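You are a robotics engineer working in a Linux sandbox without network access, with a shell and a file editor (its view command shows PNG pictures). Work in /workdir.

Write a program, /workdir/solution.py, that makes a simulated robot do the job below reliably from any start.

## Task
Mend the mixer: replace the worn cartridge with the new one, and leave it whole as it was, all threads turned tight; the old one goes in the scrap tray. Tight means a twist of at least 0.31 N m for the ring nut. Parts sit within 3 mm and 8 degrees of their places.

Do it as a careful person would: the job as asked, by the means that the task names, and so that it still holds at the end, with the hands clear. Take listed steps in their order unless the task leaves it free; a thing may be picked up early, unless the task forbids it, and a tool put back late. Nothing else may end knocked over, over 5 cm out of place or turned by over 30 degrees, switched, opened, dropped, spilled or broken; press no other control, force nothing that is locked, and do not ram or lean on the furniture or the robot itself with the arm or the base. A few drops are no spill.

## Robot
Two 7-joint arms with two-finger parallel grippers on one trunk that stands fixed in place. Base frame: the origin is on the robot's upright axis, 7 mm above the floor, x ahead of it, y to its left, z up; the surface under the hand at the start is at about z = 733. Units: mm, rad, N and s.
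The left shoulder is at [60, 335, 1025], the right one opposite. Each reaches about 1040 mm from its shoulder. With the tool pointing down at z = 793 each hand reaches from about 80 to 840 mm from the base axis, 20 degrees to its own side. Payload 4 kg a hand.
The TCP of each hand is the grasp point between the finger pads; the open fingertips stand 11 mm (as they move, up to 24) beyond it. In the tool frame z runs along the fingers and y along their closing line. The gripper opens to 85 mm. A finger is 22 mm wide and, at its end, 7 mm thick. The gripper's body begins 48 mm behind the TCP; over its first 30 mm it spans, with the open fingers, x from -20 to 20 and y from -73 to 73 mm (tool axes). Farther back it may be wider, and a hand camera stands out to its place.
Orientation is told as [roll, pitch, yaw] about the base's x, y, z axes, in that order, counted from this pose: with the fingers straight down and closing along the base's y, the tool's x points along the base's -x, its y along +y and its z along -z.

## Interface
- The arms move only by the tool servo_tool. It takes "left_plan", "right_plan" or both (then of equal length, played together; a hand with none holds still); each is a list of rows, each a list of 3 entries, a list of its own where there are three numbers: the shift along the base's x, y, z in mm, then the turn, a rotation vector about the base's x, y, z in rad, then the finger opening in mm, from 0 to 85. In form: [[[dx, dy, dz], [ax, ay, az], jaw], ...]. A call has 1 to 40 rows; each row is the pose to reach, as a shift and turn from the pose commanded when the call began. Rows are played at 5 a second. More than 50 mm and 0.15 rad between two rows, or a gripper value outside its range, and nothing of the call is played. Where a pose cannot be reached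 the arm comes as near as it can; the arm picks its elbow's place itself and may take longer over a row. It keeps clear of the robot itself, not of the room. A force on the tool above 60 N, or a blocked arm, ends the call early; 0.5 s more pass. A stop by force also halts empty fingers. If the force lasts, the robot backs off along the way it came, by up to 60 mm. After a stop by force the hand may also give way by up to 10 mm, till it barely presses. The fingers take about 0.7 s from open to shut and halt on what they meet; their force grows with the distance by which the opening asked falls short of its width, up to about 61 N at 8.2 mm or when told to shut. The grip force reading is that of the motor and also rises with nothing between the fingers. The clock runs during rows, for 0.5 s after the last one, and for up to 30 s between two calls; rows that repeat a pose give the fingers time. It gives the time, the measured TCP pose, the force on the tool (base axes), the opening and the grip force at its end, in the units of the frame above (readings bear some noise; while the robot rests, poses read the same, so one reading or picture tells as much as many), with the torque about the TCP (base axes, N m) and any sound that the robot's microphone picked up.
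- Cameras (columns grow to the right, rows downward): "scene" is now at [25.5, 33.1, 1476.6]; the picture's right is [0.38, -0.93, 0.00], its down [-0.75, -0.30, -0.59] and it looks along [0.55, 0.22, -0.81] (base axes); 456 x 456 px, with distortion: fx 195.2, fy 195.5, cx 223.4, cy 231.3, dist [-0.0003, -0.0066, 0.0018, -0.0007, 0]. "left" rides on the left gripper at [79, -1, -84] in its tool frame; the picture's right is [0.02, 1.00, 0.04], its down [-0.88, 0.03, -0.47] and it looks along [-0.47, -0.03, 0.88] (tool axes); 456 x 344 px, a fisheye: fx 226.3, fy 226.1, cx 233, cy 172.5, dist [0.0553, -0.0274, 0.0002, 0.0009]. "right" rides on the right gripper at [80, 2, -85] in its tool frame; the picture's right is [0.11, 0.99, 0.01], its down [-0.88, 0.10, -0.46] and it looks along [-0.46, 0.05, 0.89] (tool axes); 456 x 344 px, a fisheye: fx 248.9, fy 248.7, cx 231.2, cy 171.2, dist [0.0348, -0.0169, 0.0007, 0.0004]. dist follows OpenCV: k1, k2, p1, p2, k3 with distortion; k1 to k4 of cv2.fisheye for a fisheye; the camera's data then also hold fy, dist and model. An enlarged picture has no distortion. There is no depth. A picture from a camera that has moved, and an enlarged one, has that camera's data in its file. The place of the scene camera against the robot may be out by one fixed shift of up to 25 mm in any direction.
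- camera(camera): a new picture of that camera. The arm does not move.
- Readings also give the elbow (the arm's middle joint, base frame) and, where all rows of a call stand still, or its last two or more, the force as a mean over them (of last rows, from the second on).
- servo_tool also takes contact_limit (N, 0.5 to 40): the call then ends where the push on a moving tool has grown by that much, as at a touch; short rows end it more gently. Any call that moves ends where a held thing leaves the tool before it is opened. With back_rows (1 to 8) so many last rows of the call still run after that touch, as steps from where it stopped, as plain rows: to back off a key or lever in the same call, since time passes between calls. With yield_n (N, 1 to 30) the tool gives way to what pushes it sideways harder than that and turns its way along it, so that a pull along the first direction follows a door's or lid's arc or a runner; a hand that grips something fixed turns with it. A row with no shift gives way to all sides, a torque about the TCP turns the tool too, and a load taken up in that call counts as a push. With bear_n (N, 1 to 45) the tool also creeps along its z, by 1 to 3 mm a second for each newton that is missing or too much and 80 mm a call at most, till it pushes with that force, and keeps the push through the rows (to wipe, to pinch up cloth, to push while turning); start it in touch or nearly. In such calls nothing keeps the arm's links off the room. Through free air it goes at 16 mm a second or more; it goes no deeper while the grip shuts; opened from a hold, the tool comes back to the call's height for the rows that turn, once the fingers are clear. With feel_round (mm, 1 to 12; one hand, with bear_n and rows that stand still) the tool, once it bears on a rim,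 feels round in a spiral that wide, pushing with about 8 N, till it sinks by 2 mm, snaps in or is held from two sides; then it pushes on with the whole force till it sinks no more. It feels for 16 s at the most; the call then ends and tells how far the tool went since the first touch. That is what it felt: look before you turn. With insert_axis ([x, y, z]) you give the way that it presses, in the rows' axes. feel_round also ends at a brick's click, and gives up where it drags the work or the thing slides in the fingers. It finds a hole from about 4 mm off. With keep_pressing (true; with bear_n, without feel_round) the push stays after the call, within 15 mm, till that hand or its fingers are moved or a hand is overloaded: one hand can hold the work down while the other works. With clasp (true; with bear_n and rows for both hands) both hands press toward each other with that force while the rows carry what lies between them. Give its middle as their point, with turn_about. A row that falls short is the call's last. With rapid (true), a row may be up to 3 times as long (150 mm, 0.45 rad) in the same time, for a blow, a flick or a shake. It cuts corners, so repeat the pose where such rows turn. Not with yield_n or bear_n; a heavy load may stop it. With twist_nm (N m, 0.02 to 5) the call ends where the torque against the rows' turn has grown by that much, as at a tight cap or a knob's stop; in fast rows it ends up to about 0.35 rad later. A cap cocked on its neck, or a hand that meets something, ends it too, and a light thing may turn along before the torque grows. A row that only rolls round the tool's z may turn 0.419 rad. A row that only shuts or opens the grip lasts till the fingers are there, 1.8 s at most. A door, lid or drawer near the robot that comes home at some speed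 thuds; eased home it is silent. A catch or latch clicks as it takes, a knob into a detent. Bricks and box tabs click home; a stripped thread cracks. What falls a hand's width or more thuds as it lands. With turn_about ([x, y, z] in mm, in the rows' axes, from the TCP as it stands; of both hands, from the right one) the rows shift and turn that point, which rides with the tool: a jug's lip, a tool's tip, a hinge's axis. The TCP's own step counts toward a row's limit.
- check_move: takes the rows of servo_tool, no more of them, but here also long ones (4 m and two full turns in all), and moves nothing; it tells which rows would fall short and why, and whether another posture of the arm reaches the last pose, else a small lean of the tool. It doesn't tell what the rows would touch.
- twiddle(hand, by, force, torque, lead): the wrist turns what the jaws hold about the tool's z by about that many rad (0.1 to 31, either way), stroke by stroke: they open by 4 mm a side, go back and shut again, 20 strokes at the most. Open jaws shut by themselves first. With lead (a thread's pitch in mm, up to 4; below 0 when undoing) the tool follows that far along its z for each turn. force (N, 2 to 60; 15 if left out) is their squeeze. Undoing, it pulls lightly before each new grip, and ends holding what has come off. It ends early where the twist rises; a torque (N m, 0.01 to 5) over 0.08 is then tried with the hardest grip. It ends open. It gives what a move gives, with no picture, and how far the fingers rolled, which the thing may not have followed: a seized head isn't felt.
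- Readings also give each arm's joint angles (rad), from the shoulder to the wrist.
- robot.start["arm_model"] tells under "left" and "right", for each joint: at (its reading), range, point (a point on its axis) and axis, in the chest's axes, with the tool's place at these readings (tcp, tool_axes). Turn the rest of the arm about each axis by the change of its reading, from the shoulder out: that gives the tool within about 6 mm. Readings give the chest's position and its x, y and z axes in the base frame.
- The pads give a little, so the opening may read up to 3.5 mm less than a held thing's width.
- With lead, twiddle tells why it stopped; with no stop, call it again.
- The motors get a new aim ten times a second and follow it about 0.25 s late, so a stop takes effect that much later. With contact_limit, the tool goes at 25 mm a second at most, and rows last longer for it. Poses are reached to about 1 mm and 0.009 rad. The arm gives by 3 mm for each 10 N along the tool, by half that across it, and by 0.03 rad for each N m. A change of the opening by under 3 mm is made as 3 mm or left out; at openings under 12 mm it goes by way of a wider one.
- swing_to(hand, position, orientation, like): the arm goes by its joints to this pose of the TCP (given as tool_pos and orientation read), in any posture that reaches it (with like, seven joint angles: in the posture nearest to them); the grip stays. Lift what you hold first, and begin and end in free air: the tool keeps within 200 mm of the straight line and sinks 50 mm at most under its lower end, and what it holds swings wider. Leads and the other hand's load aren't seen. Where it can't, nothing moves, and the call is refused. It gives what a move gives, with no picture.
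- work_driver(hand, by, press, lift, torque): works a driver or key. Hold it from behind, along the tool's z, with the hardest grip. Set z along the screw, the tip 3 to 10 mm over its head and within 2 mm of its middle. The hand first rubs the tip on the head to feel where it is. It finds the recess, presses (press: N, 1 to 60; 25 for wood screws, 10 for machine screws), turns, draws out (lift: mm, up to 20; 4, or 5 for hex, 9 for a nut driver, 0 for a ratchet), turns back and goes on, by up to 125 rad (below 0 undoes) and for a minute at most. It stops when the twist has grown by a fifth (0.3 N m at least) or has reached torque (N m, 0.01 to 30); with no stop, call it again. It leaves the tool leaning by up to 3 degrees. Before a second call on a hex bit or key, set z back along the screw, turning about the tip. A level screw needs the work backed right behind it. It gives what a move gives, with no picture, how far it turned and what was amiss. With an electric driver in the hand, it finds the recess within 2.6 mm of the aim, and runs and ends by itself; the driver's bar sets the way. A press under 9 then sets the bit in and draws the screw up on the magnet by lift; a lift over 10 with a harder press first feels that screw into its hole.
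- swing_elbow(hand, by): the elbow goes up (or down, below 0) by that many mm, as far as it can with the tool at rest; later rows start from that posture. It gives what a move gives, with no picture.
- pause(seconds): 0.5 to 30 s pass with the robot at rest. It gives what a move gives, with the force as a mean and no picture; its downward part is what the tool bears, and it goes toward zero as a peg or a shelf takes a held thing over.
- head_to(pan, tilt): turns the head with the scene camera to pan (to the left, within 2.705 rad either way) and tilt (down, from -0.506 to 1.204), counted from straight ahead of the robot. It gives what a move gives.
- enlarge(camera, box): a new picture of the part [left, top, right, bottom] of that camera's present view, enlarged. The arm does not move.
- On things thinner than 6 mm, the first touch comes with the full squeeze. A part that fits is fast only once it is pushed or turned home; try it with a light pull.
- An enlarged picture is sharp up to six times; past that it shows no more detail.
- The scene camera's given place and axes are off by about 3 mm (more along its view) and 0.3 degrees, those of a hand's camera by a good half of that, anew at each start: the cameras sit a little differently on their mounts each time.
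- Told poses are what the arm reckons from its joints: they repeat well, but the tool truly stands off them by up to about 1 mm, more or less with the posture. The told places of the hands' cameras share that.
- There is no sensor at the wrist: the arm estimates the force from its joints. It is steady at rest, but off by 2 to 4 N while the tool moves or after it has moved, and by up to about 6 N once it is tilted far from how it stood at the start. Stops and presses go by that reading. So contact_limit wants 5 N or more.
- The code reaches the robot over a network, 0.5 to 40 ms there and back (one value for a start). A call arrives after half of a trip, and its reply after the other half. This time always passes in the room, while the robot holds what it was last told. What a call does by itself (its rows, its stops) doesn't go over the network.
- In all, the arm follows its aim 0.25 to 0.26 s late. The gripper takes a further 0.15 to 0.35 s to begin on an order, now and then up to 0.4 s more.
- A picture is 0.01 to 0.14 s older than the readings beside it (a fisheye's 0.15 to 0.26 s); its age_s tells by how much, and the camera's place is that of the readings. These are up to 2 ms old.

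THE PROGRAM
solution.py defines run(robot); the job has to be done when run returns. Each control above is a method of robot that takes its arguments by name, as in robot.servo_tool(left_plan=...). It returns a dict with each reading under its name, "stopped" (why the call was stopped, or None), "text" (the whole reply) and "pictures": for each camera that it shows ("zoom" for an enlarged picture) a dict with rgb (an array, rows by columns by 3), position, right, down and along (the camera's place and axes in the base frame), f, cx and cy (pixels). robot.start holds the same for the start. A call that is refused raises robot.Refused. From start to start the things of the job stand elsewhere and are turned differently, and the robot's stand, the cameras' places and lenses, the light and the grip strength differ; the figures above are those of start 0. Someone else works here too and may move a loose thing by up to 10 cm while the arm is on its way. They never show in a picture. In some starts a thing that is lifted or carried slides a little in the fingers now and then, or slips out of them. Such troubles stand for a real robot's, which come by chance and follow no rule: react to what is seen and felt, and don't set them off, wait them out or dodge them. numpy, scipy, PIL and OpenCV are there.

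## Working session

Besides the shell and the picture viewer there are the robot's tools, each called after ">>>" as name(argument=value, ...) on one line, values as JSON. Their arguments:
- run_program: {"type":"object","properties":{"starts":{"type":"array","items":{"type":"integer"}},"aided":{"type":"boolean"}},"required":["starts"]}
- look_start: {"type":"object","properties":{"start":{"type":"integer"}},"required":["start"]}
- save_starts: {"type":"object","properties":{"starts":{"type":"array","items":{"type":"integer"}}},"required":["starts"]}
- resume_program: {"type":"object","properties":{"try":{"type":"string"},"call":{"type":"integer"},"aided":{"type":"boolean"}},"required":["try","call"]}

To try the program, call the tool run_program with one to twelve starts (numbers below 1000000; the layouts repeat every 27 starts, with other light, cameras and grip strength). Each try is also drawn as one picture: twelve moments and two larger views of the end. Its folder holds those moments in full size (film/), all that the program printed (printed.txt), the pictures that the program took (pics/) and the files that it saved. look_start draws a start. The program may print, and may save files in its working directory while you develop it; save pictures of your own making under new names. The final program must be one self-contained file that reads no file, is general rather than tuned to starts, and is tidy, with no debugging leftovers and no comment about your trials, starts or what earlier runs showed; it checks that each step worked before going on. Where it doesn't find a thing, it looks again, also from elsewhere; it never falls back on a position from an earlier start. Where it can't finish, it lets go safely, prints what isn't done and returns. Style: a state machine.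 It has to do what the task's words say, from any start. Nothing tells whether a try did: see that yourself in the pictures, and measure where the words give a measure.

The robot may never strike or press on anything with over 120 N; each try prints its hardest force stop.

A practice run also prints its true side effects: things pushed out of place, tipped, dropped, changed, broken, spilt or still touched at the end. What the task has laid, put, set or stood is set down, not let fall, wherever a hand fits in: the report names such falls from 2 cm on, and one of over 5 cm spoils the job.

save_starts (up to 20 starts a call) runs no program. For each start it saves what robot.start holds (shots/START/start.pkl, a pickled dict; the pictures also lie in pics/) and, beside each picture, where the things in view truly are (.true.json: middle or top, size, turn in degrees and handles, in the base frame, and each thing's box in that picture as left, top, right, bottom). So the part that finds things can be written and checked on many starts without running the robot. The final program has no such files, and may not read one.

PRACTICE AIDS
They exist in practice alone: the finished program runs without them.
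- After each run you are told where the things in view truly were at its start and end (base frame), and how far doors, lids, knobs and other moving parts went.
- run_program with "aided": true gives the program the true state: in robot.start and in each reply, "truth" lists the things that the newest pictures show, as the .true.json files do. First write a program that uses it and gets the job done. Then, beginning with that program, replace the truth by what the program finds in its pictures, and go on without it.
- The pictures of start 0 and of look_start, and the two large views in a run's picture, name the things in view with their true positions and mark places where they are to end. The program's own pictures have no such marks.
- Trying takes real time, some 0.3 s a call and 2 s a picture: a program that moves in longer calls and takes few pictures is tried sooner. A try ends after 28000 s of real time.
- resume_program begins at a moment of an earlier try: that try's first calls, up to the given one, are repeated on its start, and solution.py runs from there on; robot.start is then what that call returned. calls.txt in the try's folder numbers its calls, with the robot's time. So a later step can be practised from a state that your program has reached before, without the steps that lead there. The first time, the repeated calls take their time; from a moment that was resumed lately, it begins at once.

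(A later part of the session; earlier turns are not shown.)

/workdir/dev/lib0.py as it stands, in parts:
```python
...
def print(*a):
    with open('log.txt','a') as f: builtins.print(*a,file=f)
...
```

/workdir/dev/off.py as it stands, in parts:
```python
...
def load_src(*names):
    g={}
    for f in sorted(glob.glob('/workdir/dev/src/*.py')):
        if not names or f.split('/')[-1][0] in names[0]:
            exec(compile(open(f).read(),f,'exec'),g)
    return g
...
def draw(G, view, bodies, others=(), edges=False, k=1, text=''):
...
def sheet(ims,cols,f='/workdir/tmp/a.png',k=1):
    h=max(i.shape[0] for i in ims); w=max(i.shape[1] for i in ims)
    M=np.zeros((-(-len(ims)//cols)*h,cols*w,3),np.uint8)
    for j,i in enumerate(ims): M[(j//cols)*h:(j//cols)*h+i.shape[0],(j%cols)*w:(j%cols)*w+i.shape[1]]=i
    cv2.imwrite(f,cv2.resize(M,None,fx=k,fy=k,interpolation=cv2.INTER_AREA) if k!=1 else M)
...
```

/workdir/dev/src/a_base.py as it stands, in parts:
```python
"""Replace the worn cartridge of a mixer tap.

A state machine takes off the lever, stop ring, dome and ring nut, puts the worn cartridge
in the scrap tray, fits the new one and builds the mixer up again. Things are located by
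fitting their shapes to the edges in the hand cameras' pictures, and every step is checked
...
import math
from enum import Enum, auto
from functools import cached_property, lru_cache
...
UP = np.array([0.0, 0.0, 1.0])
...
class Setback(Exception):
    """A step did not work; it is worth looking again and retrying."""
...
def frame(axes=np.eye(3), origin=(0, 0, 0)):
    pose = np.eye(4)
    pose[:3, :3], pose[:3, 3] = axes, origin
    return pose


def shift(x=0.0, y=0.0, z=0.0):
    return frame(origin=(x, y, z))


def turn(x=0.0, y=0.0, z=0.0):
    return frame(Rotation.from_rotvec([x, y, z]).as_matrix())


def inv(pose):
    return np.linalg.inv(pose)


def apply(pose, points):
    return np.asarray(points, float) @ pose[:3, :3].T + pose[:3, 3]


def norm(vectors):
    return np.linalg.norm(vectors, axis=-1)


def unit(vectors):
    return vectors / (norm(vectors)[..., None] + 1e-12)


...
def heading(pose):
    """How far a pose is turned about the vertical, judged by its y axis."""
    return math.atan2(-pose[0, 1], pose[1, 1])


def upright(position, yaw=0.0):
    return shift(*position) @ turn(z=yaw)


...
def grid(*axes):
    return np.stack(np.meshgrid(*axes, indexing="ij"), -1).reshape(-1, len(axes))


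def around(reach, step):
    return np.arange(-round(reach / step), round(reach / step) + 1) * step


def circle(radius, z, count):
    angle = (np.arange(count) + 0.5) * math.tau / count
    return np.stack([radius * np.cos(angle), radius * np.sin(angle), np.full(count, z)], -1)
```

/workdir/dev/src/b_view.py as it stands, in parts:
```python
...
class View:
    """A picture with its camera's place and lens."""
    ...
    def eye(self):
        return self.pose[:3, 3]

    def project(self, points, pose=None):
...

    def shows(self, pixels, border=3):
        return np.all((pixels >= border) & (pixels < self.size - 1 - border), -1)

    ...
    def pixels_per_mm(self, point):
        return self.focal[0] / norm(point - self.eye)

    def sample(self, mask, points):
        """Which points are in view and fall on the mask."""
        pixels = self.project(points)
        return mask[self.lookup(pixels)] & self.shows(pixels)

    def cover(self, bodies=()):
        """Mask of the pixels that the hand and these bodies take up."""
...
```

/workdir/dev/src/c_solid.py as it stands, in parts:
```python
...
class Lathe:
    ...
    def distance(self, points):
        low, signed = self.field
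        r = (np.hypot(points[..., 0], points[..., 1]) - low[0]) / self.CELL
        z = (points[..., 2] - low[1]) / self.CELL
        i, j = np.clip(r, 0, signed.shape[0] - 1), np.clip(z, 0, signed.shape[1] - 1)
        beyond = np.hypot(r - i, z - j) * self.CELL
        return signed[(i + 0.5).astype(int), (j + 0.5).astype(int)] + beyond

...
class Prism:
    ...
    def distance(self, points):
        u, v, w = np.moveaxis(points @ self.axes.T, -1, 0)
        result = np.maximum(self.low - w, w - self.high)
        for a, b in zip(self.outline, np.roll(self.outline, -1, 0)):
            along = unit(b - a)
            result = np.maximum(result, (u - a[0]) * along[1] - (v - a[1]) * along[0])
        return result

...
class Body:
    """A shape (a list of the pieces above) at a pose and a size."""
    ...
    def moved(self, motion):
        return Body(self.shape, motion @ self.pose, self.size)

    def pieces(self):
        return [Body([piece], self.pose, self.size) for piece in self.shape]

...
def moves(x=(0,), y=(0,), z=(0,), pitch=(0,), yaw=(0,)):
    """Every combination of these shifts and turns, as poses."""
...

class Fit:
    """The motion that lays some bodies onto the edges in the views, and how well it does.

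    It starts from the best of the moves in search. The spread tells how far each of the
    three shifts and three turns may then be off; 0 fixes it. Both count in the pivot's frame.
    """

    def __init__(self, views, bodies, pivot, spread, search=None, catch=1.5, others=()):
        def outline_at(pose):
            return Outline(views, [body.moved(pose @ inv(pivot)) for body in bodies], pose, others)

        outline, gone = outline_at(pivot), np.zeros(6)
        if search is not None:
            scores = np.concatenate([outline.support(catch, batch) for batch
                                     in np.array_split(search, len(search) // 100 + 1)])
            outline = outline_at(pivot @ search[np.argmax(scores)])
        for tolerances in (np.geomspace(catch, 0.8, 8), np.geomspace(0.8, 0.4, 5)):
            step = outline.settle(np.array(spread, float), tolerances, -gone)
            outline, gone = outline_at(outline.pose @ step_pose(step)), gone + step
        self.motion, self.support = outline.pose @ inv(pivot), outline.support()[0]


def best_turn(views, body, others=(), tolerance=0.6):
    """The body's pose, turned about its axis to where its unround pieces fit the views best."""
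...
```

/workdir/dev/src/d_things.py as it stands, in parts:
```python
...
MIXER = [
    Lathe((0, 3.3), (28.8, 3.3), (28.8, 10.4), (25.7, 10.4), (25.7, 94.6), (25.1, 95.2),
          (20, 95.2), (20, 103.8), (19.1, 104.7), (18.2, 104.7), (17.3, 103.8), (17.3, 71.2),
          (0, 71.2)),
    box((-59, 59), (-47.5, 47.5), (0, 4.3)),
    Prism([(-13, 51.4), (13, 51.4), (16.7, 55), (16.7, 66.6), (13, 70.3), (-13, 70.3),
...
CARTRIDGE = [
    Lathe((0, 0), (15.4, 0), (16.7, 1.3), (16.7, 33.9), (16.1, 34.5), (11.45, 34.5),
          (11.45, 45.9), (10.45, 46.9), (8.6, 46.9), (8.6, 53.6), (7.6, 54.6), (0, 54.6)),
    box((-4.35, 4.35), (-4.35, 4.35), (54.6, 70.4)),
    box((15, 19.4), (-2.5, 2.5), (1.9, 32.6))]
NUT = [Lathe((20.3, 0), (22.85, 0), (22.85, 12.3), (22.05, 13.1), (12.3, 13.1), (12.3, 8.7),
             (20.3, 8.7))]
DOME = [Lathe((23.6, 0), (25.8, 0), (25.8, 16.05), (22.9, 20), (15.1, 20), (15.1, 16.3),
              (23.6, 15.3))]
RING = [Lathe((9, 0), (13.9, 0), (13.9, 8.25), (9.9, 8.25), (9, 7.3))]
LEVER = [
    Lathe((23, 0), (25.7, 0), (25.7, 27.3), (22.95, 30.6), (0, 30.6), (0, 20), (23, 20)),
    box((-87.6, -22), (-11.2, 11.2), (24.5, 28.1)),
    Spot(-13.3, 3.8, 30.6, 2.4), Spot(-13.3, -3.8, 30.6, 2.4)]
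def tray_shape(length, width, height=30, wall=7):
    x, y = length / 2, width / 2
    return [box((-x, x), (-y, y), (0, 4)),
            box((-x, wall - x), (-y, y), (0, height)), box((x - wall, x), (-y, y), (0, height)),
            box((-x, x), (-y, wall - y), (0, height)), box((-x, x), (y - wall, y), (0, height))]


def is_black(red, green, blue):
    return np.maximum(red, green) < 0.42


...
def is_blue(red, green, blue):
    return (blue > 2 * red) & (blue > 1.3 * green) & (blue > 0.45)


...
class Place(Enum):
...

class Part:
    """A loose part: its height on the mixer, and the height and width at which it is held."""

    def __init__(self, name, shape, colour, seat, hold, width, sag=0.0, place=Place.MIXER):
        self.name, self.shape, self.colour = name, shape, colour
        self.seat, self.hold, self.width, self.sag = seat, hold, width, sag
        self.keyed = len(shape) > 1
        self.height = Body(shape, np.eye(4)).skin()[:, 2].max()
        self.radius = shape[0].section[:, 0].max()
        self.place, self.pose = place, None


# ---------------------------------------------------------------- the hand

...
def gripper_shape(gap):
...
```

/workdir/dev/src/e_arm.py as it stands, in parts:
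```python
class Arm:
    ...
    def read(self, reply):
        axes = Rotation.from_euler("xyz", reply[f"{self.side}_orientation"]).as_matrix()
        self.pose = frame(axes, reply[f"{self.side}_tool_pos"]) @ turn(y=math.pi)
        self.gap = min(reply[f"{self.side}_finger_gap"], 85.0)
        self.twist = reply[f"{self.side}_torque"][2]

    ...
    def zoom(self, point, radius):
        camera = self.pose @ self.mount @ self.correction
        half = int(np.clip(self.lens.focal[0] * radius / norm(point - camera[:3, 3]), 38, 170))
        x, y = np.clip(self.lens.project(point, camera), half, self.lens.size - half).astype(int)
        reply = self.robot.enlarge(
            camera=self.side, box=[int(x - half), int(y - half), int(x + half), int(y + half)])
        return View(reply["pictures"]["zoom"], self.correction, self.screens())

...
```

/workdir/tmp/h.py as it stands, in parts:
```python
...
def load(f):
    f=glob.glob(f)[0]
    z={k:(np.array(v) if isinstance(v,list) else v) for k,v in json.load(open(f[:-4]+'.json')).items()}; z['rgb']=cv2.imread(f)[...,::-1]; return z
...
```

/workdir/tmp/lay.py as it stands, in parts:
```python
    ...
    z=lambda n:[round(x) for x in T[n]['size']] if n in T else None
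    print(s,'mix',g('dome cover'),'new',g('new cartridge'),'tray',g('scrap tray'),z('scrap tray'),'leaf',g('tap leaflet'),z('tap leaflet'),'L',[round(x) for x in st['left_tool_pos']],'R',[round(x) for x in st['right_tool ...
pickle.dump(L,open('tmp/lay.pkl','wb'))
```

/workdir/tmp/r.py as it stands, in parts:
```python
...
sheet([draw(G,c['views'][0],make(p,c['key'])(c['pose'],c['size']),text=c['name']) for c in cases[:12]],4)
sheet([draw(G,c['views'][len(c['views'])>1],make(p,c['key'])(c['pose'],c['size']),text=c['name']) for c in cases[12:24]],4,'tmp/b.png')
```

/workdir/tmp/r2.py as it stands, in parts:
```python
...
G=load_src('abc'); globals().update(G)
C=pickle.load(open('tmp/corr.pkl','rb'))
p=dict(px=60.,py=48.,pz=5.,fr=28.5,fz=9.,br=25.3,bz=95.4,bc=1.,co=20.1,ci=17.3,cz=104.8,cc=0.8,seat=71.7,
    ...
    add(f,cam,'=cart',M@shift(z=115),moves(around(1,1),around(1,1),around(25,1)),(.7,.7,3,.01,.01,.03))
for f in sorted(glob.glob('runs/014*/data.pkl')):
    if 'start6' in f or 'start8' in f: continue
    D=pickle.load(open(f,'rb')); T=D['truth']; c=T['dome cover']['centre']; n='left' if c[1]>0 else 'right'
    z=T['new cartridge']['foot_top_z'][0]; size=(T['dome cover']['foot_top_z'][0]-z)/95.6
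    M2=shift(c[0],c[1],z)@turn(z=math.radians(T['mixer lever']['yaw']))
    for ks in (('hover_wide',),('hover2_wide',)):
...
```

```bash
cd /workdir && python - <<'E'
s=open('dev/src/d_things.py').read()
a=s.index("class Part:"); b=s.index("# ---------------------------------------------------------------- the hand")
s=s[:a]+'''@dataclass(eq=False)
class Part:
    name: str
    shape: list
    colour: object
    seat: float                     # height of its underside on the mixer
    hold: float                     # height over its underside at which it is gripped
    width: float                    # across that place
    lift: float                     # the rise that takes it clear of the mixer
    snug: float                     # the last stretch to its seat, over which it may resist
    sag: float = 0.0                # its tilt on the mixer
    place: Place = Place.MIXER
    pose: object = None

    @property
    def keyed(self):
        return len(self.shape) > 1

    @property
    def radius(self):
        return self.shape[0].section[:, 0].max()

    @property
    def middle(self):
        return self.shape[0].section[:, 1].max() / 2


'''+s[b:]
open('dev/src/d_things.py','w').write(s)
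s=open('dev/src/a_base.py').read()
s=s.replace("from enum import","from dataclasses import dataclass\nfrom enum import")
open('dev/src/a_base.py','w').write(s)
E
cat > dev/src/f_bench.py <<'E'
# ---------------------------------------------------------------- what is seen on the table

class Bench:
    """What is known of the table and the things on it, and how pictures add to that."""

    CELL = 5
    LOW, HIGH = np.array([200, -1100]), np.array([1200, 1100])
    GOOD_FIT = 0.4

    def __init__(self):
        self.lever = Part("lever", LEVER, is_black, 120.3, 8, 51.4, 40, 12, sag=0.049)
        self.ring = Part("stop ring", RING, is_red, 118.3, 6, 27.8, 40, 5)
        self.dome = Part("dome cover", DOME, is_black, 95.4, 7.5, 51.6, 55, 7)
        self.nut = Part("ring nut", NUT, is_brass, 97.3, 6, 45.7, 53, 5.5)
        self.worn = Part("worn cartridge", CARTRIDGE, is_tan, 71.2, 41.5, 22.9, 46, 26)
        self.new = replace(self.worn, name="new cartridge", colour=is_blue, place=Place.UNKNOWN)
        self.parts = [self.lever, self.ring, self.dome, self.nut, self.worn, self.new]
        self.mixer = self.tray = None
        self.size, self.level = 1.0, 733.0
        xs, ys = (np.arange(low, high, self.CELL) for low, high in zip(self.LOW, self.HIGH))
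        self.cells = grid(xs, ys, [0]).reshape(len(xs), len(ys), 3)
        self.bare = np.zeros(self.cells.shape[:2])          # distance to the bare table's border
        self.back = np.full(self.cells.shape[:2], np.inf)   # distance to what stands behind

    def body(self, part, pose=None):
        return Body(part.shape, part.pose if pose is None else pose, self.size)

    def centre(self, part):
        return apply(part.pose, part.middle * self.size * UP)

    def seat(self, part):
        return self.mixer @ shift(z=part.seat * self.size)

    def seated(self, part):
        up = shift(z=part.middle)
        return self.body(part, self.seat(part) @ up @ turn(y=-part.sag) @ inv(up))

    def stack(self, but=None):
        """The mixer and the parts that are on it."""
        if self.mixer is None:
            return []
        return [Body(MIXER, self.mixer, self.size)] + [
            self.seated(p) for p in self.parts if p.place is Place.MIXER and p is not but]

    def loose(self, but=None):
        return [self.tray] * (self.tray is not None) + [
            self.body(p) for p in self.parts
            if p.place in (Place.TABLE, Place.TRAY) and p is not but]

    def at(self, chart, points):
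        index = np.rint((points[..., :2] - self.LOW) / self.CELL).astype(int)
        return chart[tuple(np.clip(index, 0, np.array(chart.shape) - 1).T)]

    def room(self, points, bodies):
        """Distance from each point to these bodies and to whatever leans at the table's back."""
        height = points[:, 2] - self.level
        back = self.at(self.back, points - np.outer(height, [0.25, 0, 0]))
        return np.min([np.maximum(back, height - 310), *(b.distance(points) for b in bodies)], 0)

    # the survey

    def chart(self, views):
        """Maps the bare table, and what stands behind it, from wide views."""
        cells = self.cells + self.level * UP
        bare = np.any([view.sample(view.bare, cells) for view in views], 0)
        known = np.any([b.distance(cells) < 20 for b in self.stack() + self.loose()], 0)
        before = np.logical_or.accumulate((bare | known)[::-1])[::-1]
        self.bare = ndimage.distance_transform_edt(bare | known) * self.CELL
        self.back = ndimage.distance_transform_edt(before) * self.CELL

    def find_mixer(self, views):
        """Looks for a slim dark column and fits the mixer's shape there."""
        spots = grid(np.arange(350, 950, 6), np.arange(-800, 800, 6), [self.level])
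        score = np.zeros(len(spots))
        for view in views:
            dark = is_black(*view.tones) & ~view.cover()
            aside = unit(np.cross(UP, spots - view.eye))
            for height, offset in grid(np.arange(20, 150, 25), [-45, -15, 0, 15, 45]):
                hits = view.sample(dark, spots + offset * aside + height * UP)
                score += hits * (1 if abs(offset) < 25 else -0.8)
        for _ in range(3):
            spot = spots[np.argmax(score)]
            score[norm(spots - spot) < 50] = 0
            self.mixer = shift(*spot)
            column = [body.pieces()[0] for body in self.stack()]
            fit = Fit(views, column, self.mixer, [5, 5, 8, 0, 0, 0],
                      moves(around(16, 4), around(12, 4), around(16, 4)), 8)
            self.mixer = best_turn(views, Body(MIXER, fit.motion @ self.mixer), tolerance=6)
            fit = Fit(views, self.stack(), self.mixer, [5, 5, 8, 0, 0, 0.1], catch=8)
            self.mixer = fit.motion @ self.mixer
            if fit.support > 0.25:
                self.level = self.mixer[2, 3]
                return True
        self.mixer = None
        return False

    def patches(self, view, colour, height):
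        """The outlines, laid at this height, of the patches of a colour that lie on the table."""
        alike = [self.body(p) for p in self.parts if p.colour is colour and p.place is Place.TABLE]
        held = [self.body(p) for p in self.parts if p.place is Place.HAND]
        mask = colour(*view.tones) & ~view.cover(self.stack() + alike + held)
        ground = view.bare | view.cover(self.stack() + self.loose() + held)
        label, count = ndimage.label(ndimage.binary_opening(mask))
        for patch in (label == k + 1 for k in range(count)):
            away = ndimage.distance_transform_edt(~patch)
            if patch.sum() > 15 and ground[(away > 5) & (away < 14)].mean() > 0.4:
                yield view.on_level(np.argwhere(patch)[:, ::-1], self.level + height)

    def find_tray(self, view):
        """Takes the largest red patch for the tray. True if all of it is in view."""
        boxes = [cv2.minAreaRect(patch[:, :2].astype(np.float32))
                 for patch in self.patches(view, is_red, 25)]
        boxes = [(min(sides), centre, sides, angle) for centre, sides, angle in boxes
                 if 45 < min(sides) and max(sides) < 230]
        if not boxes:
            return False
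        _, centre, sides, angle = max(boxes)
        self.tray = Body(tray_shape(*sides), upright((*centre, self.level), math.radians(angle)))
        return min(sides) > 100 and max(sides) > 132

    def find_part(self, part, arm, view):
        """Looks closely at each patch of the part's colour."""
        for patch in self.patches(view, part.colour, min(part.middle, 17))if True else ():
            if np.ptp(patch, axis=0).max() < 140:
                spot = np.median(patch, 0)
                part.pose = shift(*spot[:2], self.level)
                if self.see_part(part, arm.zoom(spot, 70), 24):
                    part.place = Place.TABLE
                    return True
        return False

    # close looks

    def see_part(self, part, view, reach=12):
        """Fits a loose part near where it is thought to be. True if it is there."""
        others = self.stack() + self.loose(but=part)
        body, pivot = self.body(part), shift(*self.centre(part))
        fit = Fit([view], body.pieces()[:1], pivot, [3, 3, 3, 0, 0, 0],
                  moves(around(reach, 1.2), around(reach, 1.2)), 2, others)
        body = body.moved(fit.motion)
        if part.keyed:
            body.pose = best_turn([view], body, others)
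            fit = Fit([view], [body], fit.motion @ pivot, [1, 1, 1, 0, 0, 0.05], others=others)
            body = body.moved(fit.motion)
        if fit.support > self.GOOD_FIT:
            part.pose = body.pose
        return fit.support > self.GOOD_FIT

    def see_held(self, part, view, tool):
        """Fits the part in the fingers, where it may have slid or tilted. True if it is there."""
        axis, closing = part.pose[:3, 2], tool[:3, 1]
        across = unit(np.cross(closing, axis))
        pivot = frame(np.column_stack([across, np.cross(axis, across), axis]),
                      apply(part.pose, part.hold * UP))
        yaws = around(0.06, 0.03) if part.keyed else [0]
        fits = []
        for search in (moves(around(3, 1), [0], around(3, 1), around(0.06, 0.06), yaws),
                       moves(around(9, 1.5), [0], around(12, 1.5), around(0.42, 0.06))):
            fits.append(Fit([view], [self.body(part)], pivot,
                            [2, 0.5, 2, 0.004, 0.05, 0.08 * part.keyed], search, 2))
            if fits[-1].support > 0.65:
                break
        fit = max(fits, key=lambda fit: fit.support)
        if fit.support > self.GOOD_FIT:
            part.pose = fit.motion @ part.pose
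        return fit.support > self.GOOD_FIT

    def see_mixer(self, view, but=None, reach=3):
        """Fits the mixer, leaving out a part that may not be in its seat."""
        others = [self.body(p) for p in self.parts if p.place is Place.HAND]
        others += [self.seated(but)] if but else []
        top = shift(z=110 * self.size)
        fit = Fit([view], self.stack(but), self.mixer @ top, [2, 2, reach, 0.004, 0.004, 0.02],
                  moves(around(reach, 1), around(reach, 1)), 2, others)
        if fit.support < 0.3:
            raise Setback("the mixer is not seen where it should be")
        seen = fit.motion @ self.mixer @ top
        self.mixer = upright(seen[:3, 3], heading(seen)) @ inv(top)

    def see_mounted(self, part, view):
        """Fits the part on the mixer, at any height over its seat. True if it is there."""
        self.see_mixer(view, but=part)
        body = self.seated(part)
        fit = Fit([view], [body], body.pose @ shift(z=part.hold),
                  [0.5, 0.5, 1, 0.02, 0.02, 0.05 * part.keyed],
                  moves(around(1, 1), around(1, 1), np.arange(-2, part.lift - 8),
                        yaw=around(0.15 * part.keyed, 0.03)), others=self.stack(but=part))
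        if fit.support > self.GOOD_FIT:
            part.pose = fit.motion @ body.pose
        return fit.support > self.GOOD_FIT

    def measure_mixer(self, views):
        """Finds the size at which close views from two sides put the mixer in the same place."""
        rays = []
        for view in views:
            self.see_mixer(view, reach=10)
            self.see_mixer(view)
            rays.append(apply(self.mixer, 135 * self.size * UP) - view.eye)
        spread = rays[0] - rays[1]
        growth = (views[1].eye - views[0].eye) @ spread / (spread @ spread)
        if abs(self.size * growth - 1) > 0.12:
            raise Setback("two views of the mixer disagree")
        self.size *= growth
        tops = [view.eye + growth * ray for view, ray in zip(views, rays)]
        self.mixer[:3, 3] = np.mean(tops, 0) - 135 * self.size * UP
        self.level = self.mixer[2, 3]


E
sed -i 's/17))if True else ():/17)):/' dev/src/f_bench.py
sed -i 's/from dataclasses import dataclass/from dataclasses import dataclass, replace/' dev/src/a_base.py
python - <<'E'
s=open('dev/src/b_view.py').read()
s=s.replace('''    def shows(self''','''    def on_level(self, pixels, z):
        """Where the rays through these pixels of a wide view meet the level z."""
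        flat = (pixels - self.centre) / self.focal
        flat = cv2.fisheye.undistortPoints(flat[None], np.eye(3), np.array(self.dist, float))[0]
        rays = np.column_stack([flat, np.ones(len(flat))]) @ self.pose[:3, :3].T
        return self.eye + rays * ((z - self.eye[2]) / np.minimum(rays[:, 2:], -0.01))

    def shows(self''').replace("flat = (pixels - self.centre) / self.focal","flat = np.ascontiguousarray((pixels - self.centre) / self.focal)")
open('dev/src/b_view.py','w').write(s)
E
cat > tmp/s.py <<'E'
import sys; sys.path.insert(0,'dev')
from off import *
G=load_src('abcdef'); globals().update(G)
C=pickle.load(open('tmp/corr.pkl','rb'))
F0=Fit.__init__
sup=[]
def init(s,*a,**k): F0(s,*a,**k); sup.append(round(float(s.support),2))
Fit.__init__=init
ims=[];maps=[]
for f in sorted(glob.glob('runs/014*/data.pkl')):
    D=pickle.load(open(f,'rb')); T=D['truth']
    V=[View(D['survey_'+n],C[f[9:16]+n],[Body(gripper_shape(85),frame(D['survey_'+n]['R'],D['survey_'+n]['tcp']))]) for n in ('left','right')]
    b=Bench(); t=time.time(); sup.clear(); ok=b.find_mixer(V)
    print(f[9:16],ok,sup,ok and (b.mixer[:3,3]-[*T['dome cover']['centre'][:2],T['new cartridge']['foot_top_z'][0]],round(math.degrees(heading(b.mixer))-T['mixer lever']['yaw'],1)),round(time.time()-t,1))
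    for v in V:
        print('   tray',b.find_tray(v),b.tray and (b.tray.pose[:2,3]-T['scrap tray']['centre'][:2],b.tray.shape[0].outline[2]*2),'blue',[np.median(p,0)[:2]-T['new cartridge']['centre'][:2] for p in b.patches(v,is_blue,17)],[len(list(b.patches(v,c,10))) for c in (is_black,is_red,is_brass,is_tan)])
        im=draw(G,v,b.stack()); im[v.bare]=im[v.bare]*[.6,1,.6]; im[v.cover(),0]=160; ims.append(im)
    b.new.pose=shift(*T['new cartridge']['centre'][:2],b.level); b.new.place=Place.TABLE
    b.chart(V); m=np.dstack([np.clip(b.back*8,0,120),np.clip(b.bare*3,0,255),0*b.bare]).astype(np.uint8)
    for B in b.stack()+b.loose(): m[np.min([B.distance(b.cells+UP*(b.level+z)) for z in (2,60)],0)<0]=255
    if 'tap leaflet' in T:
        L=T['tap leaflet']; P=apply(upright(L['centre'],math.radians(L['yaw'])),np.array([[-1,-1,0],[1,-1,0],[1,1,0],[-1,1,0]])*np.array(L['size'])/2)
        cv2.polylines(m,[np.rint((P[:,:2]-b.LOW)/5)[:,::-1].astype(np.int32)],True,(0,0,255))
        for q in apply(upright(L['centre'],math.radians(L['yaw'])),np.array([[-1,-1,-1],[1,-1,-1],[1,0,1],[-1,0,1]])*np.array(L['size'])/2):
            for v,im in zip(V,ims[-2:]): cv2.circle(im,tuple(v.project(q).astype(int)),3,(255,0,255),-1)
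    maps.append(m)
sheet(ims,5,k=0.8); sheet(maps,3,'tmp/b.png',1.2)
E
python tmp/s.py
```

```text
start0/ True [0.32, 0.33] (array([ 8.02, -0.86,  7.22]), -1.8) 2.7
   tray True (array([-4.98,  9.42]), array([152.46, 119.34])) blue [array([-13.02,  -6.85])] [8, 1, 0, 0]
   tray True (array([ 6.31, -4.7 ]), array([160.73, 120.49])) blue [array([ 3.27, -5.12])] [2, 1, 0, 0]
start1/ True [0.44, 0.52] (array([ 7.93, -0.65, -0.06]), -1.3) 2.7
   tray True (array([2.12, 6.42]), array([121.02, 167.75])) blue [array([1.47, 3.83])] [8, 1, 0, 1]
   tray True (array([ 4.95, -1.43]), array([127.57, 154.17])) blue [] [3, 1, 0, 1]
start12 True [0.36, 0.4] (array([ 2.61, -3.63, -4.63]), 0.1) 2.7
   tray True (array([-0.36, -2.47]), array([156.83, 146.17])) blue [array([-1.55,  0.46])] [3, 1, 0, 2]
   tray True (array([-0.33, -1.18]), array([164.22, 129.66])) blue [array([-7.02,  2.33])] [4, 2, 0, 3]
start3/ True [0.4, 0.46] (array([ 5.67, -0.53, -2.81]), -0.8) 2.7
   tray True (array([3.72, 2.7 ]), array([127.49, 161.56])) blue [array([-2.19,  3.07])] [5, 1, 0, 3]
   tray True (array([ 1.36, -1.87]), array([131.32, 153.6 ])) blue [array([-4.38, -7.75])] [4, 1, 0, 0]
start5/ True [0.39, 0.45] (array([ 4.79, -2.04, -2.43]), -1.6) 2.6
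   tray True (array([3.63, 1.34]), array([117.02, 171.22])) blue [array([-1.95,  4.67])] [4, 1, 0, 3]
   tray True (array([ 3.67, -1.21]), array([115.4 , 159.57])) blue [array([  6.46, -11.11])] [3, 2, 0, 3]
start6/ True [0.43, 0.49] (array([1.16, 2.27, 3.28]), -0.3) 2.5
   tray True (array([-7.06, 12.63]), array([149.53, 128.78])) blue [array([-12.1 ,   8.74])] [4, 1, 0, 0]
   tray True (array([-5.29,  1.63]), array([161.6 , 116.23])) blue [] [1, 1, 0, 1]
start7/ True [0.39, 0.42] (array([ 0.68, -2.36,  0.59]), 0.0) 2.5
   tray False (array([27.31, 44.9 ]), array([ 79.82, 154.1 ])) blue [array([-7.33,  9.67])] [3, 1, 0, 1]
   tray True (array([-6.79, -0.82]), array([152.07, 111.84])) blue [array([-9.88, -9.67])] [5, 1, 0, 1]
start8/ True [0.37, 0.45] (array([-0.  ,  0.6 , -2.39]), -1.0) 2.5
   tray True (array([-8.47, 10.87]), array([123.25, 167.33])) blue [] [3, 1, 0, 2]
   tray True (array([-1.89,  2.16]), array([125.78, 160.09])) blue [array([-6.94, -5.61])] [4, 1, 0, 1]
start9/ True [0.46, 0.53] (array([ 0.53, -0.84, -0.66]), -1.4) 2.5
   tray True (array([-1.24,  6.33]), array([129.13, 155.7 ])) blue [array([-6.67,  7.98])] [8, 1, 0, 2]
   tray True (array([ 0.96, -1.12]), array([121.32, 149.21])) blue [array([-5.11, -8.31])] [6, 2, 0, 0]
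```

View /workdir/tmp/a.png

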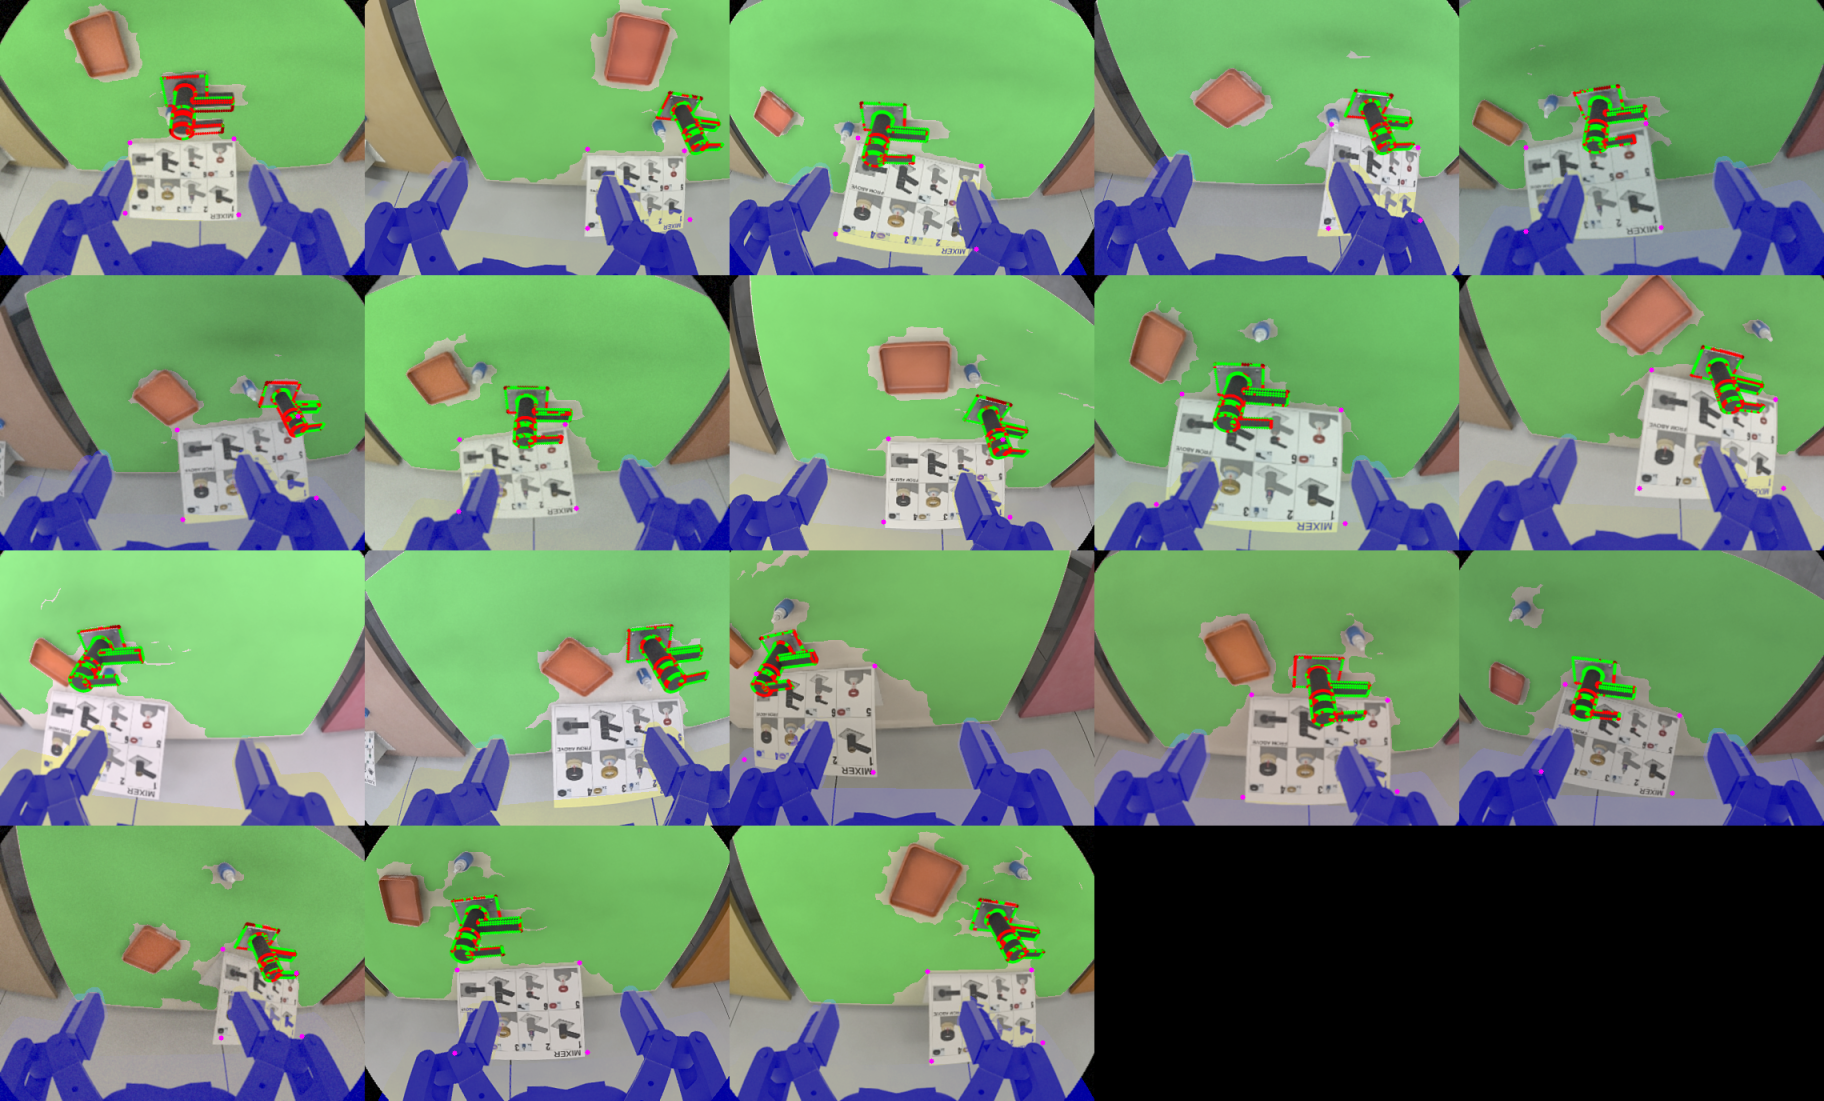

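View /workdir/tmp/b.png

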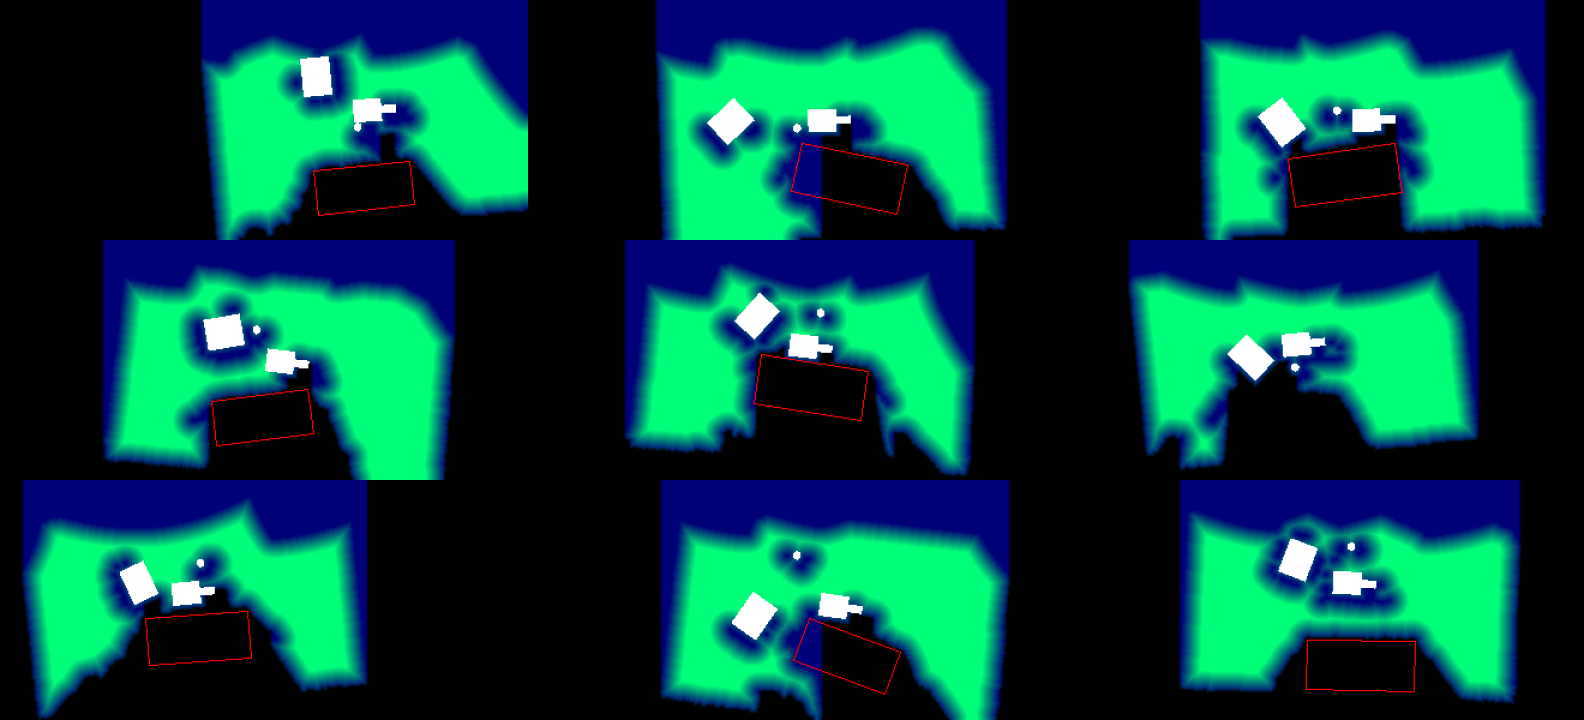

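```bash
cd /workdir && python - <<'E'
s=open('dev/src/f_bench.py').read()
a=s.index("        before = np.logical_or"); b=s.index("    def find_mixer")
s=s[:a]+'''        bulk = ndimage.distance_transform_edt(~(bare | known)) * self.CELL > 30
        bulk &= np.logical_or.accumulate(bare)
        self.bare = ndimage.distance_transform_edt(bare | known) * self.CELL
        self.back = ndimage.distance_transform_edt(~bulk) * self.CELL - 30

'''+s[b:]
a=s.index("    def patches"); b=s.index("    def find_tray")
s=s[:a]+'''    def patches(self, view, colour, height, area):
        """Patches of a colour and at least that area, laid at this height, likeliest first."""
        alike = [self.body(p) for p in self.parts if p.colour is colour and p.place is Place.TABLE]
        hiding = self.stack() + alike + self.held()
        label, count = ndimage.label(ndimage.binary_opening(
            colour(*view.tones) & ~view.cover(hiding)))
        ground = view.bare | view.cover(self.loose() + hiding)
        found = []
        for patch in (label == k + 1 for k in range(count)):
            points = view.on_level(np.argwhere(patch)[:, ::-1], self.level + height)
            if np.sum(view.pixels_per_mm(points)**-2) > area:
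                away = ndimage.distance_transform_edt(~patch)
                found.append((ground[(away > 5) & (away < 18)].mean(), points))
        return [points for share, points in sorted(found, key=first)[::-1] if share > 0.15]

'''+s[b:]
s=s.replace("self.patches(view, is_red, 25)","self.patches(view, is_red, 25, 1500)")
s=s.replace("self.patches(view, part.colour, min(part.middle, 17)):","self.patches(view, part.colour, min(part.middle, 17), part.radius**2)[:4]:")
s=s.replace('''    def at(self''','''    def held(self):
        return [self.body(p) for p in self.parts if p.place is Place.HAND]

    def at(self''')
s=s.replace('''        others = [self.body(p) for p in self.parts if p.place is Place.HAND]
        others += [self.seated(but)] if but else []
''','''        others = self.held() + ([self.seated(but)] if but else [])
''')
a=s.index("    def see_mixer"); b=s.index("    def see_mounted")
s=s[:a]+'''    def see_mixer(self, view, but=None, reach=3):
        """Fits the mixer, leaving out a part that may not be in its seat."""
        others = self.held() + ([self.seated(but)] if but else [])
        top = shift(z=110 * self.size)
        pivot = self.mixer @ top
        fit = Fit([view], self.stack(but), pivot, [2, 2, 3, 0.004, 0.004, 0.02],
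                  sightwise(view, pivot, reach), 2, others)
        if fit.support < 0.3:
            raise Setback("the mixer is not seen where it should be")
        seen = fit.motion @ pivot
        self.mixer = upright(seen[:3, 3], heading(seen)) @ inv(top)

'''+s[b:]
s=s.replace("self.see_mixer(view, reach=10)\n","self.see_mixer(view, reach=15)\n            self.mixer = best_turn([view], self.stack()[0], self.stack()[1:], 1.5)\n")
open('dev/src/f_bench.py','w').write(s)
s=open('dev/src/c_solid.py').read()
s=s.replace('''class Fit:''','''def sightwise(view, pivot, reach):
    """Moves within this reach: close together across the line of sight, wide apart along it."""
    poses = moves(around(reach, 1.2), around(reach, 1.2), around(min(reach, 12), 4))
    eye = apply(inv(pivot), view.eye)
    poses[:, :2, 3] += poses[:, 2:3, 3] * eye[:2] / eye[2]
    return poses


class Fit:''')
open('dev/src/c_solid.py','w').write(s)
s=open('dev/src/d_things.py').read()
s=s.replace("(blue > 2 * red) & (blue > 1.3 * green) & (blue > 0.45)","(blue > 1.8 * red) & (blue > 1.3 * green) & (blue > 0.4)")
open('dev/src/d_things.py','w').write(s)
s=open('tmp/s.py').read()
s=s.replace("b.patches(v,is_blue,17)","b.patches(v,is_blue,17,280)").replace("b.patches(v,c,10))) for c in (is_black,is_red,is_brass,is_tan)","b.patches(v,c,10,a))) for c,a in ((is_black,660),(is_red,190),(is_brass,520),(is_tan,280))")
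s=s.replace("    maps.append(m)\n","""    maps.append(m)
    if 'start6' in f or 'start8' in f: continue
    n='left' if b.mixer[1,3]>0 else 'right'; M0=b.mixer.copy()
    for k in range(3):
        b.mixer=shift(*np.random.uniform(-5,5,3)*(k>0))@M0@turn(z=np.random.uniform(-.04,.04)); b.size=1; sup.clear(); t=time.time()
        b.measure_mixer([View(D[k],C[f[9:16]+n]) for k in ('hover2_wide','hover_wide')])
        print('      M',sup,b.mixer[:3,3]-[*T['dome cover']['centre'][:2],T['new cartridge']['foot_top_z'][0]],round(math.degrees(heading(b.mixer))-T['mixer lever']['yaw'],1),round(b.size,4),T['mixer lever']['size'][0]/113.3,round(time.time()-t,1))
""")
open('tmp/s.py','w').write(s)
E
python tmp/s.py | sed 's/array//g'
```

```text
start0/ True [0.32, 0.33] (([ 8.02, -0.86,  7.22]), -1.8) 2.6
   tray True (([-4.98,  9.42]), ([152.46, 119.34])) blue [] [7, 2, 0, 2]
   tray True (([ 6.31, -4.7 ]), ([160.73, 120.49])) blue [([ 3.27, -5.12])] [5, 1, 0, 1]
      M [0.5, 0.63, 0.66, 0.66] [ 1.88 -0.65  5.92] -0.8 0.9914 1.0150044130626654 2.6
      M [0.63, 0.63, 0.66, 0.66] [ 1.88 -0.65  5.92] -0.8 0.9914 1.0150044130626654 2.6
      M [0.5, 0.63, 0.66, 0.66] [ 1.88 -0.65  5.92] -0.8 0.9914 1.0150044130626654 2.6
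start1/ True [0.44, 0.52] (([ 7.93, -0.65, -0.06]), -1.3) 2.5
   tray True (([2.12, 6.42]), ([121.02, 167.75])) blue [([2.39, 3.3 ])] [9, 1, 0, 3]
   tray True (([ 4.95, -1.43]), ([127.57, 154.17])) blue [([ 3.31, -3.95])] [7, 1, 0, 3]
      M [0.72, 0.72, 0.7, 0.66] [-0.07  0.54 -2.55] -2.0 0.9967 0.9885260370697264 2.6
      M [0.72, 0.72, 0.7, 0.66] [-0.07  0.54 -2.56] -2.0 0.9967 0.9885260370697264 2.6
      M [0.72, 0.72, 0.7, 0.66] [-0.07  0.54 -2.55] -2.0 0.9967 0.9885260370697264 2.6
start12 True [0.36, 0.4] (([ 2.61, -3.63, -4.63]), 0.1) 2.5
   tray True (([-0.36, -2.47]), ([156.83, 146.17])) blue [([-1.46, -0.09])] [3, 2, 0, 1]
   tray True (([-0.33, -1.18]), ([164.22, 129.66])) blue [([-4.53,  3.  ])] [6, 2, 0, 3]
      M [0.63, 0.63, 0.71, 0.71] [-0.13 -1.    3.03] 0.4 0.9693 0.9796999117387467 2.5
      M [0.63, 0.63, 0.71, 0.71] [-0.13 -1.    3.03] 0.4 0.9693 0.9796999117387467 2.6
      M [0.52, 0.63, 0.71, 0.71] [-0.13 -1.    3.03] 0.4 0.9693 0.9796999117387467 2.6
start3/ True [0.4, 0.46] (([ 5.67, -0.53, -2.81]), -0.8) 2.5
   tray True (([3.72, 2.7 ]), ([127.49, 161.56])) blue [([-1.91,  3.24])] [6, 1, 0, 3]
   tray True (([ 1.36, -1.87]), ([131.32, 153.6 ])) blue [([-3.81, -7.74])] [4, 1, 0, 0]
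      M [0.61, 0.61, 0.61, 0.61] [ 0.58  1.55 -2.07] 0.1 0.9829 0.9796999117387467 2.6
      M [0.61, 0.61, 0.61, 0.61] [ 0.58  1.55 -2.07] 0.1 0.9829 0.9796999117387467 2.6
      M [0.61, 0.61, 0.61, 0.61] [ 0.58  1.55 -2.07] 0.1 0.9829 0.9796999117387467 2.6
start5/ True [0.39, 0.45] (([ 4.79, -2.04, -2.43]), -1.6) 2.5
   tray True (([3.63, 1.34]), ([117.02, 171.22])) blue [([-1.61,  4.31])] [5, 2, 0, 3]
   tray True (([ 3.67, -1.21]), ([115.4 , 159.57])) blue [] [4, 2, 0, 1]
      M [0.68, 0.68, 0.7, 0.7] [ 0.47 -0.15  1.3 ] -0.4 0.9793 0.9885260370697264 2.6
      M [0.68, 0.68, 0.7, 0.7] [ 0.47 -0.15  1.3 ] -0.4 0.9793 0.9885260370697264 2.6
      M [0.53, 0.68, 0.7, 0.7] [ 0.47 -0.15  1.29] -0.4 0.9793 0.9885260370697264 2.6
start6/ True [0.43, 0.49] (([1.16, 2.27, 3.28]), -0.3) 2.4
   tray True (([-7.06, 12.63]), ([149.53, 128.78])) blue [([-12.17,   8.53])] [4, 1, 0, 2]
   tray True (([-5.29,  1.63]), ([161.6 , 116.23])) blue [([-3.84,  0.51])] [3, 1, 0, 1]
start7/ True [0.39, 0.42] (([ 0.68, -2.36,  0.59]), 0.0) 2.4
   tray False (([27.31, 44.9 ]), ([ 79.82, 154.1 ])) blue [([-7.17,  9.43])] [3, 1, 0, 1]
   tray True (([-6.79, -0.82]), ([152.07, 111.84])) blue [([-10.03,  -9.33])] [4, 1, 0, 1]
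      M [0.63, 0.63, 0.69, 0.69] [ 0.94 -0.24  0.73] 0.2 1.0322 1.0326566637246248 2.6
      M [0.63, 0.63, 0.69, 0.69] [ 0.94 -0.24  0.73] 0.2 1.0322 1.0326566637246248 2.6
      M [0.63, 0.63, 0.69, 0.69] [ 0.94 -0.24  0.73] 0.2 1.0322 1.0326566637246248 2.6
start8/ True [0.37, 0.45] (([-0.  ,  0.6 , -2.39]), -1.0) 2.5
   tray True (([-8.47, 10.87]), ([123.25, 167.33])) blue [([-5.4 , 10.09])] [4, 2, 0, 2]
   tray True (([-1.89,  2.16]), ([125.78, 160.09])) blue [([-6.04, -5.18])] [4, 1, 0, 1]
start9/ True [0.46, 0.53] (([ 0.53, -0.84, -0.66]), -1.4) 2.4
   tray True (([-1.24,  6.33]), ([129.13, 155.7 ])) blue [([-6.53,  7.25])] [7, 1, 0, 2]
   tray True (([ 0.96, -1.12]), ([121.32, 149.21])) blue [([-5.07, -7.61])] [8, 2, 2, 1]
      M [0.69, 0.69, 0.71, 0.71] [-0.16 -0.94  0.08] -0.6 0.9978 0.9973521624007061 2.6
      M [0.56, 0.69, 0.71, 0.71] [-0.16 -0.94  0.08] -0.6 0.9978 0.9973521624007061 2.7
      M [0.69, 0.69, 0.71, 0.71] [-0.16 -0.94  0.08] -0.6 0.9978 0.9973521624007061 2.6
```

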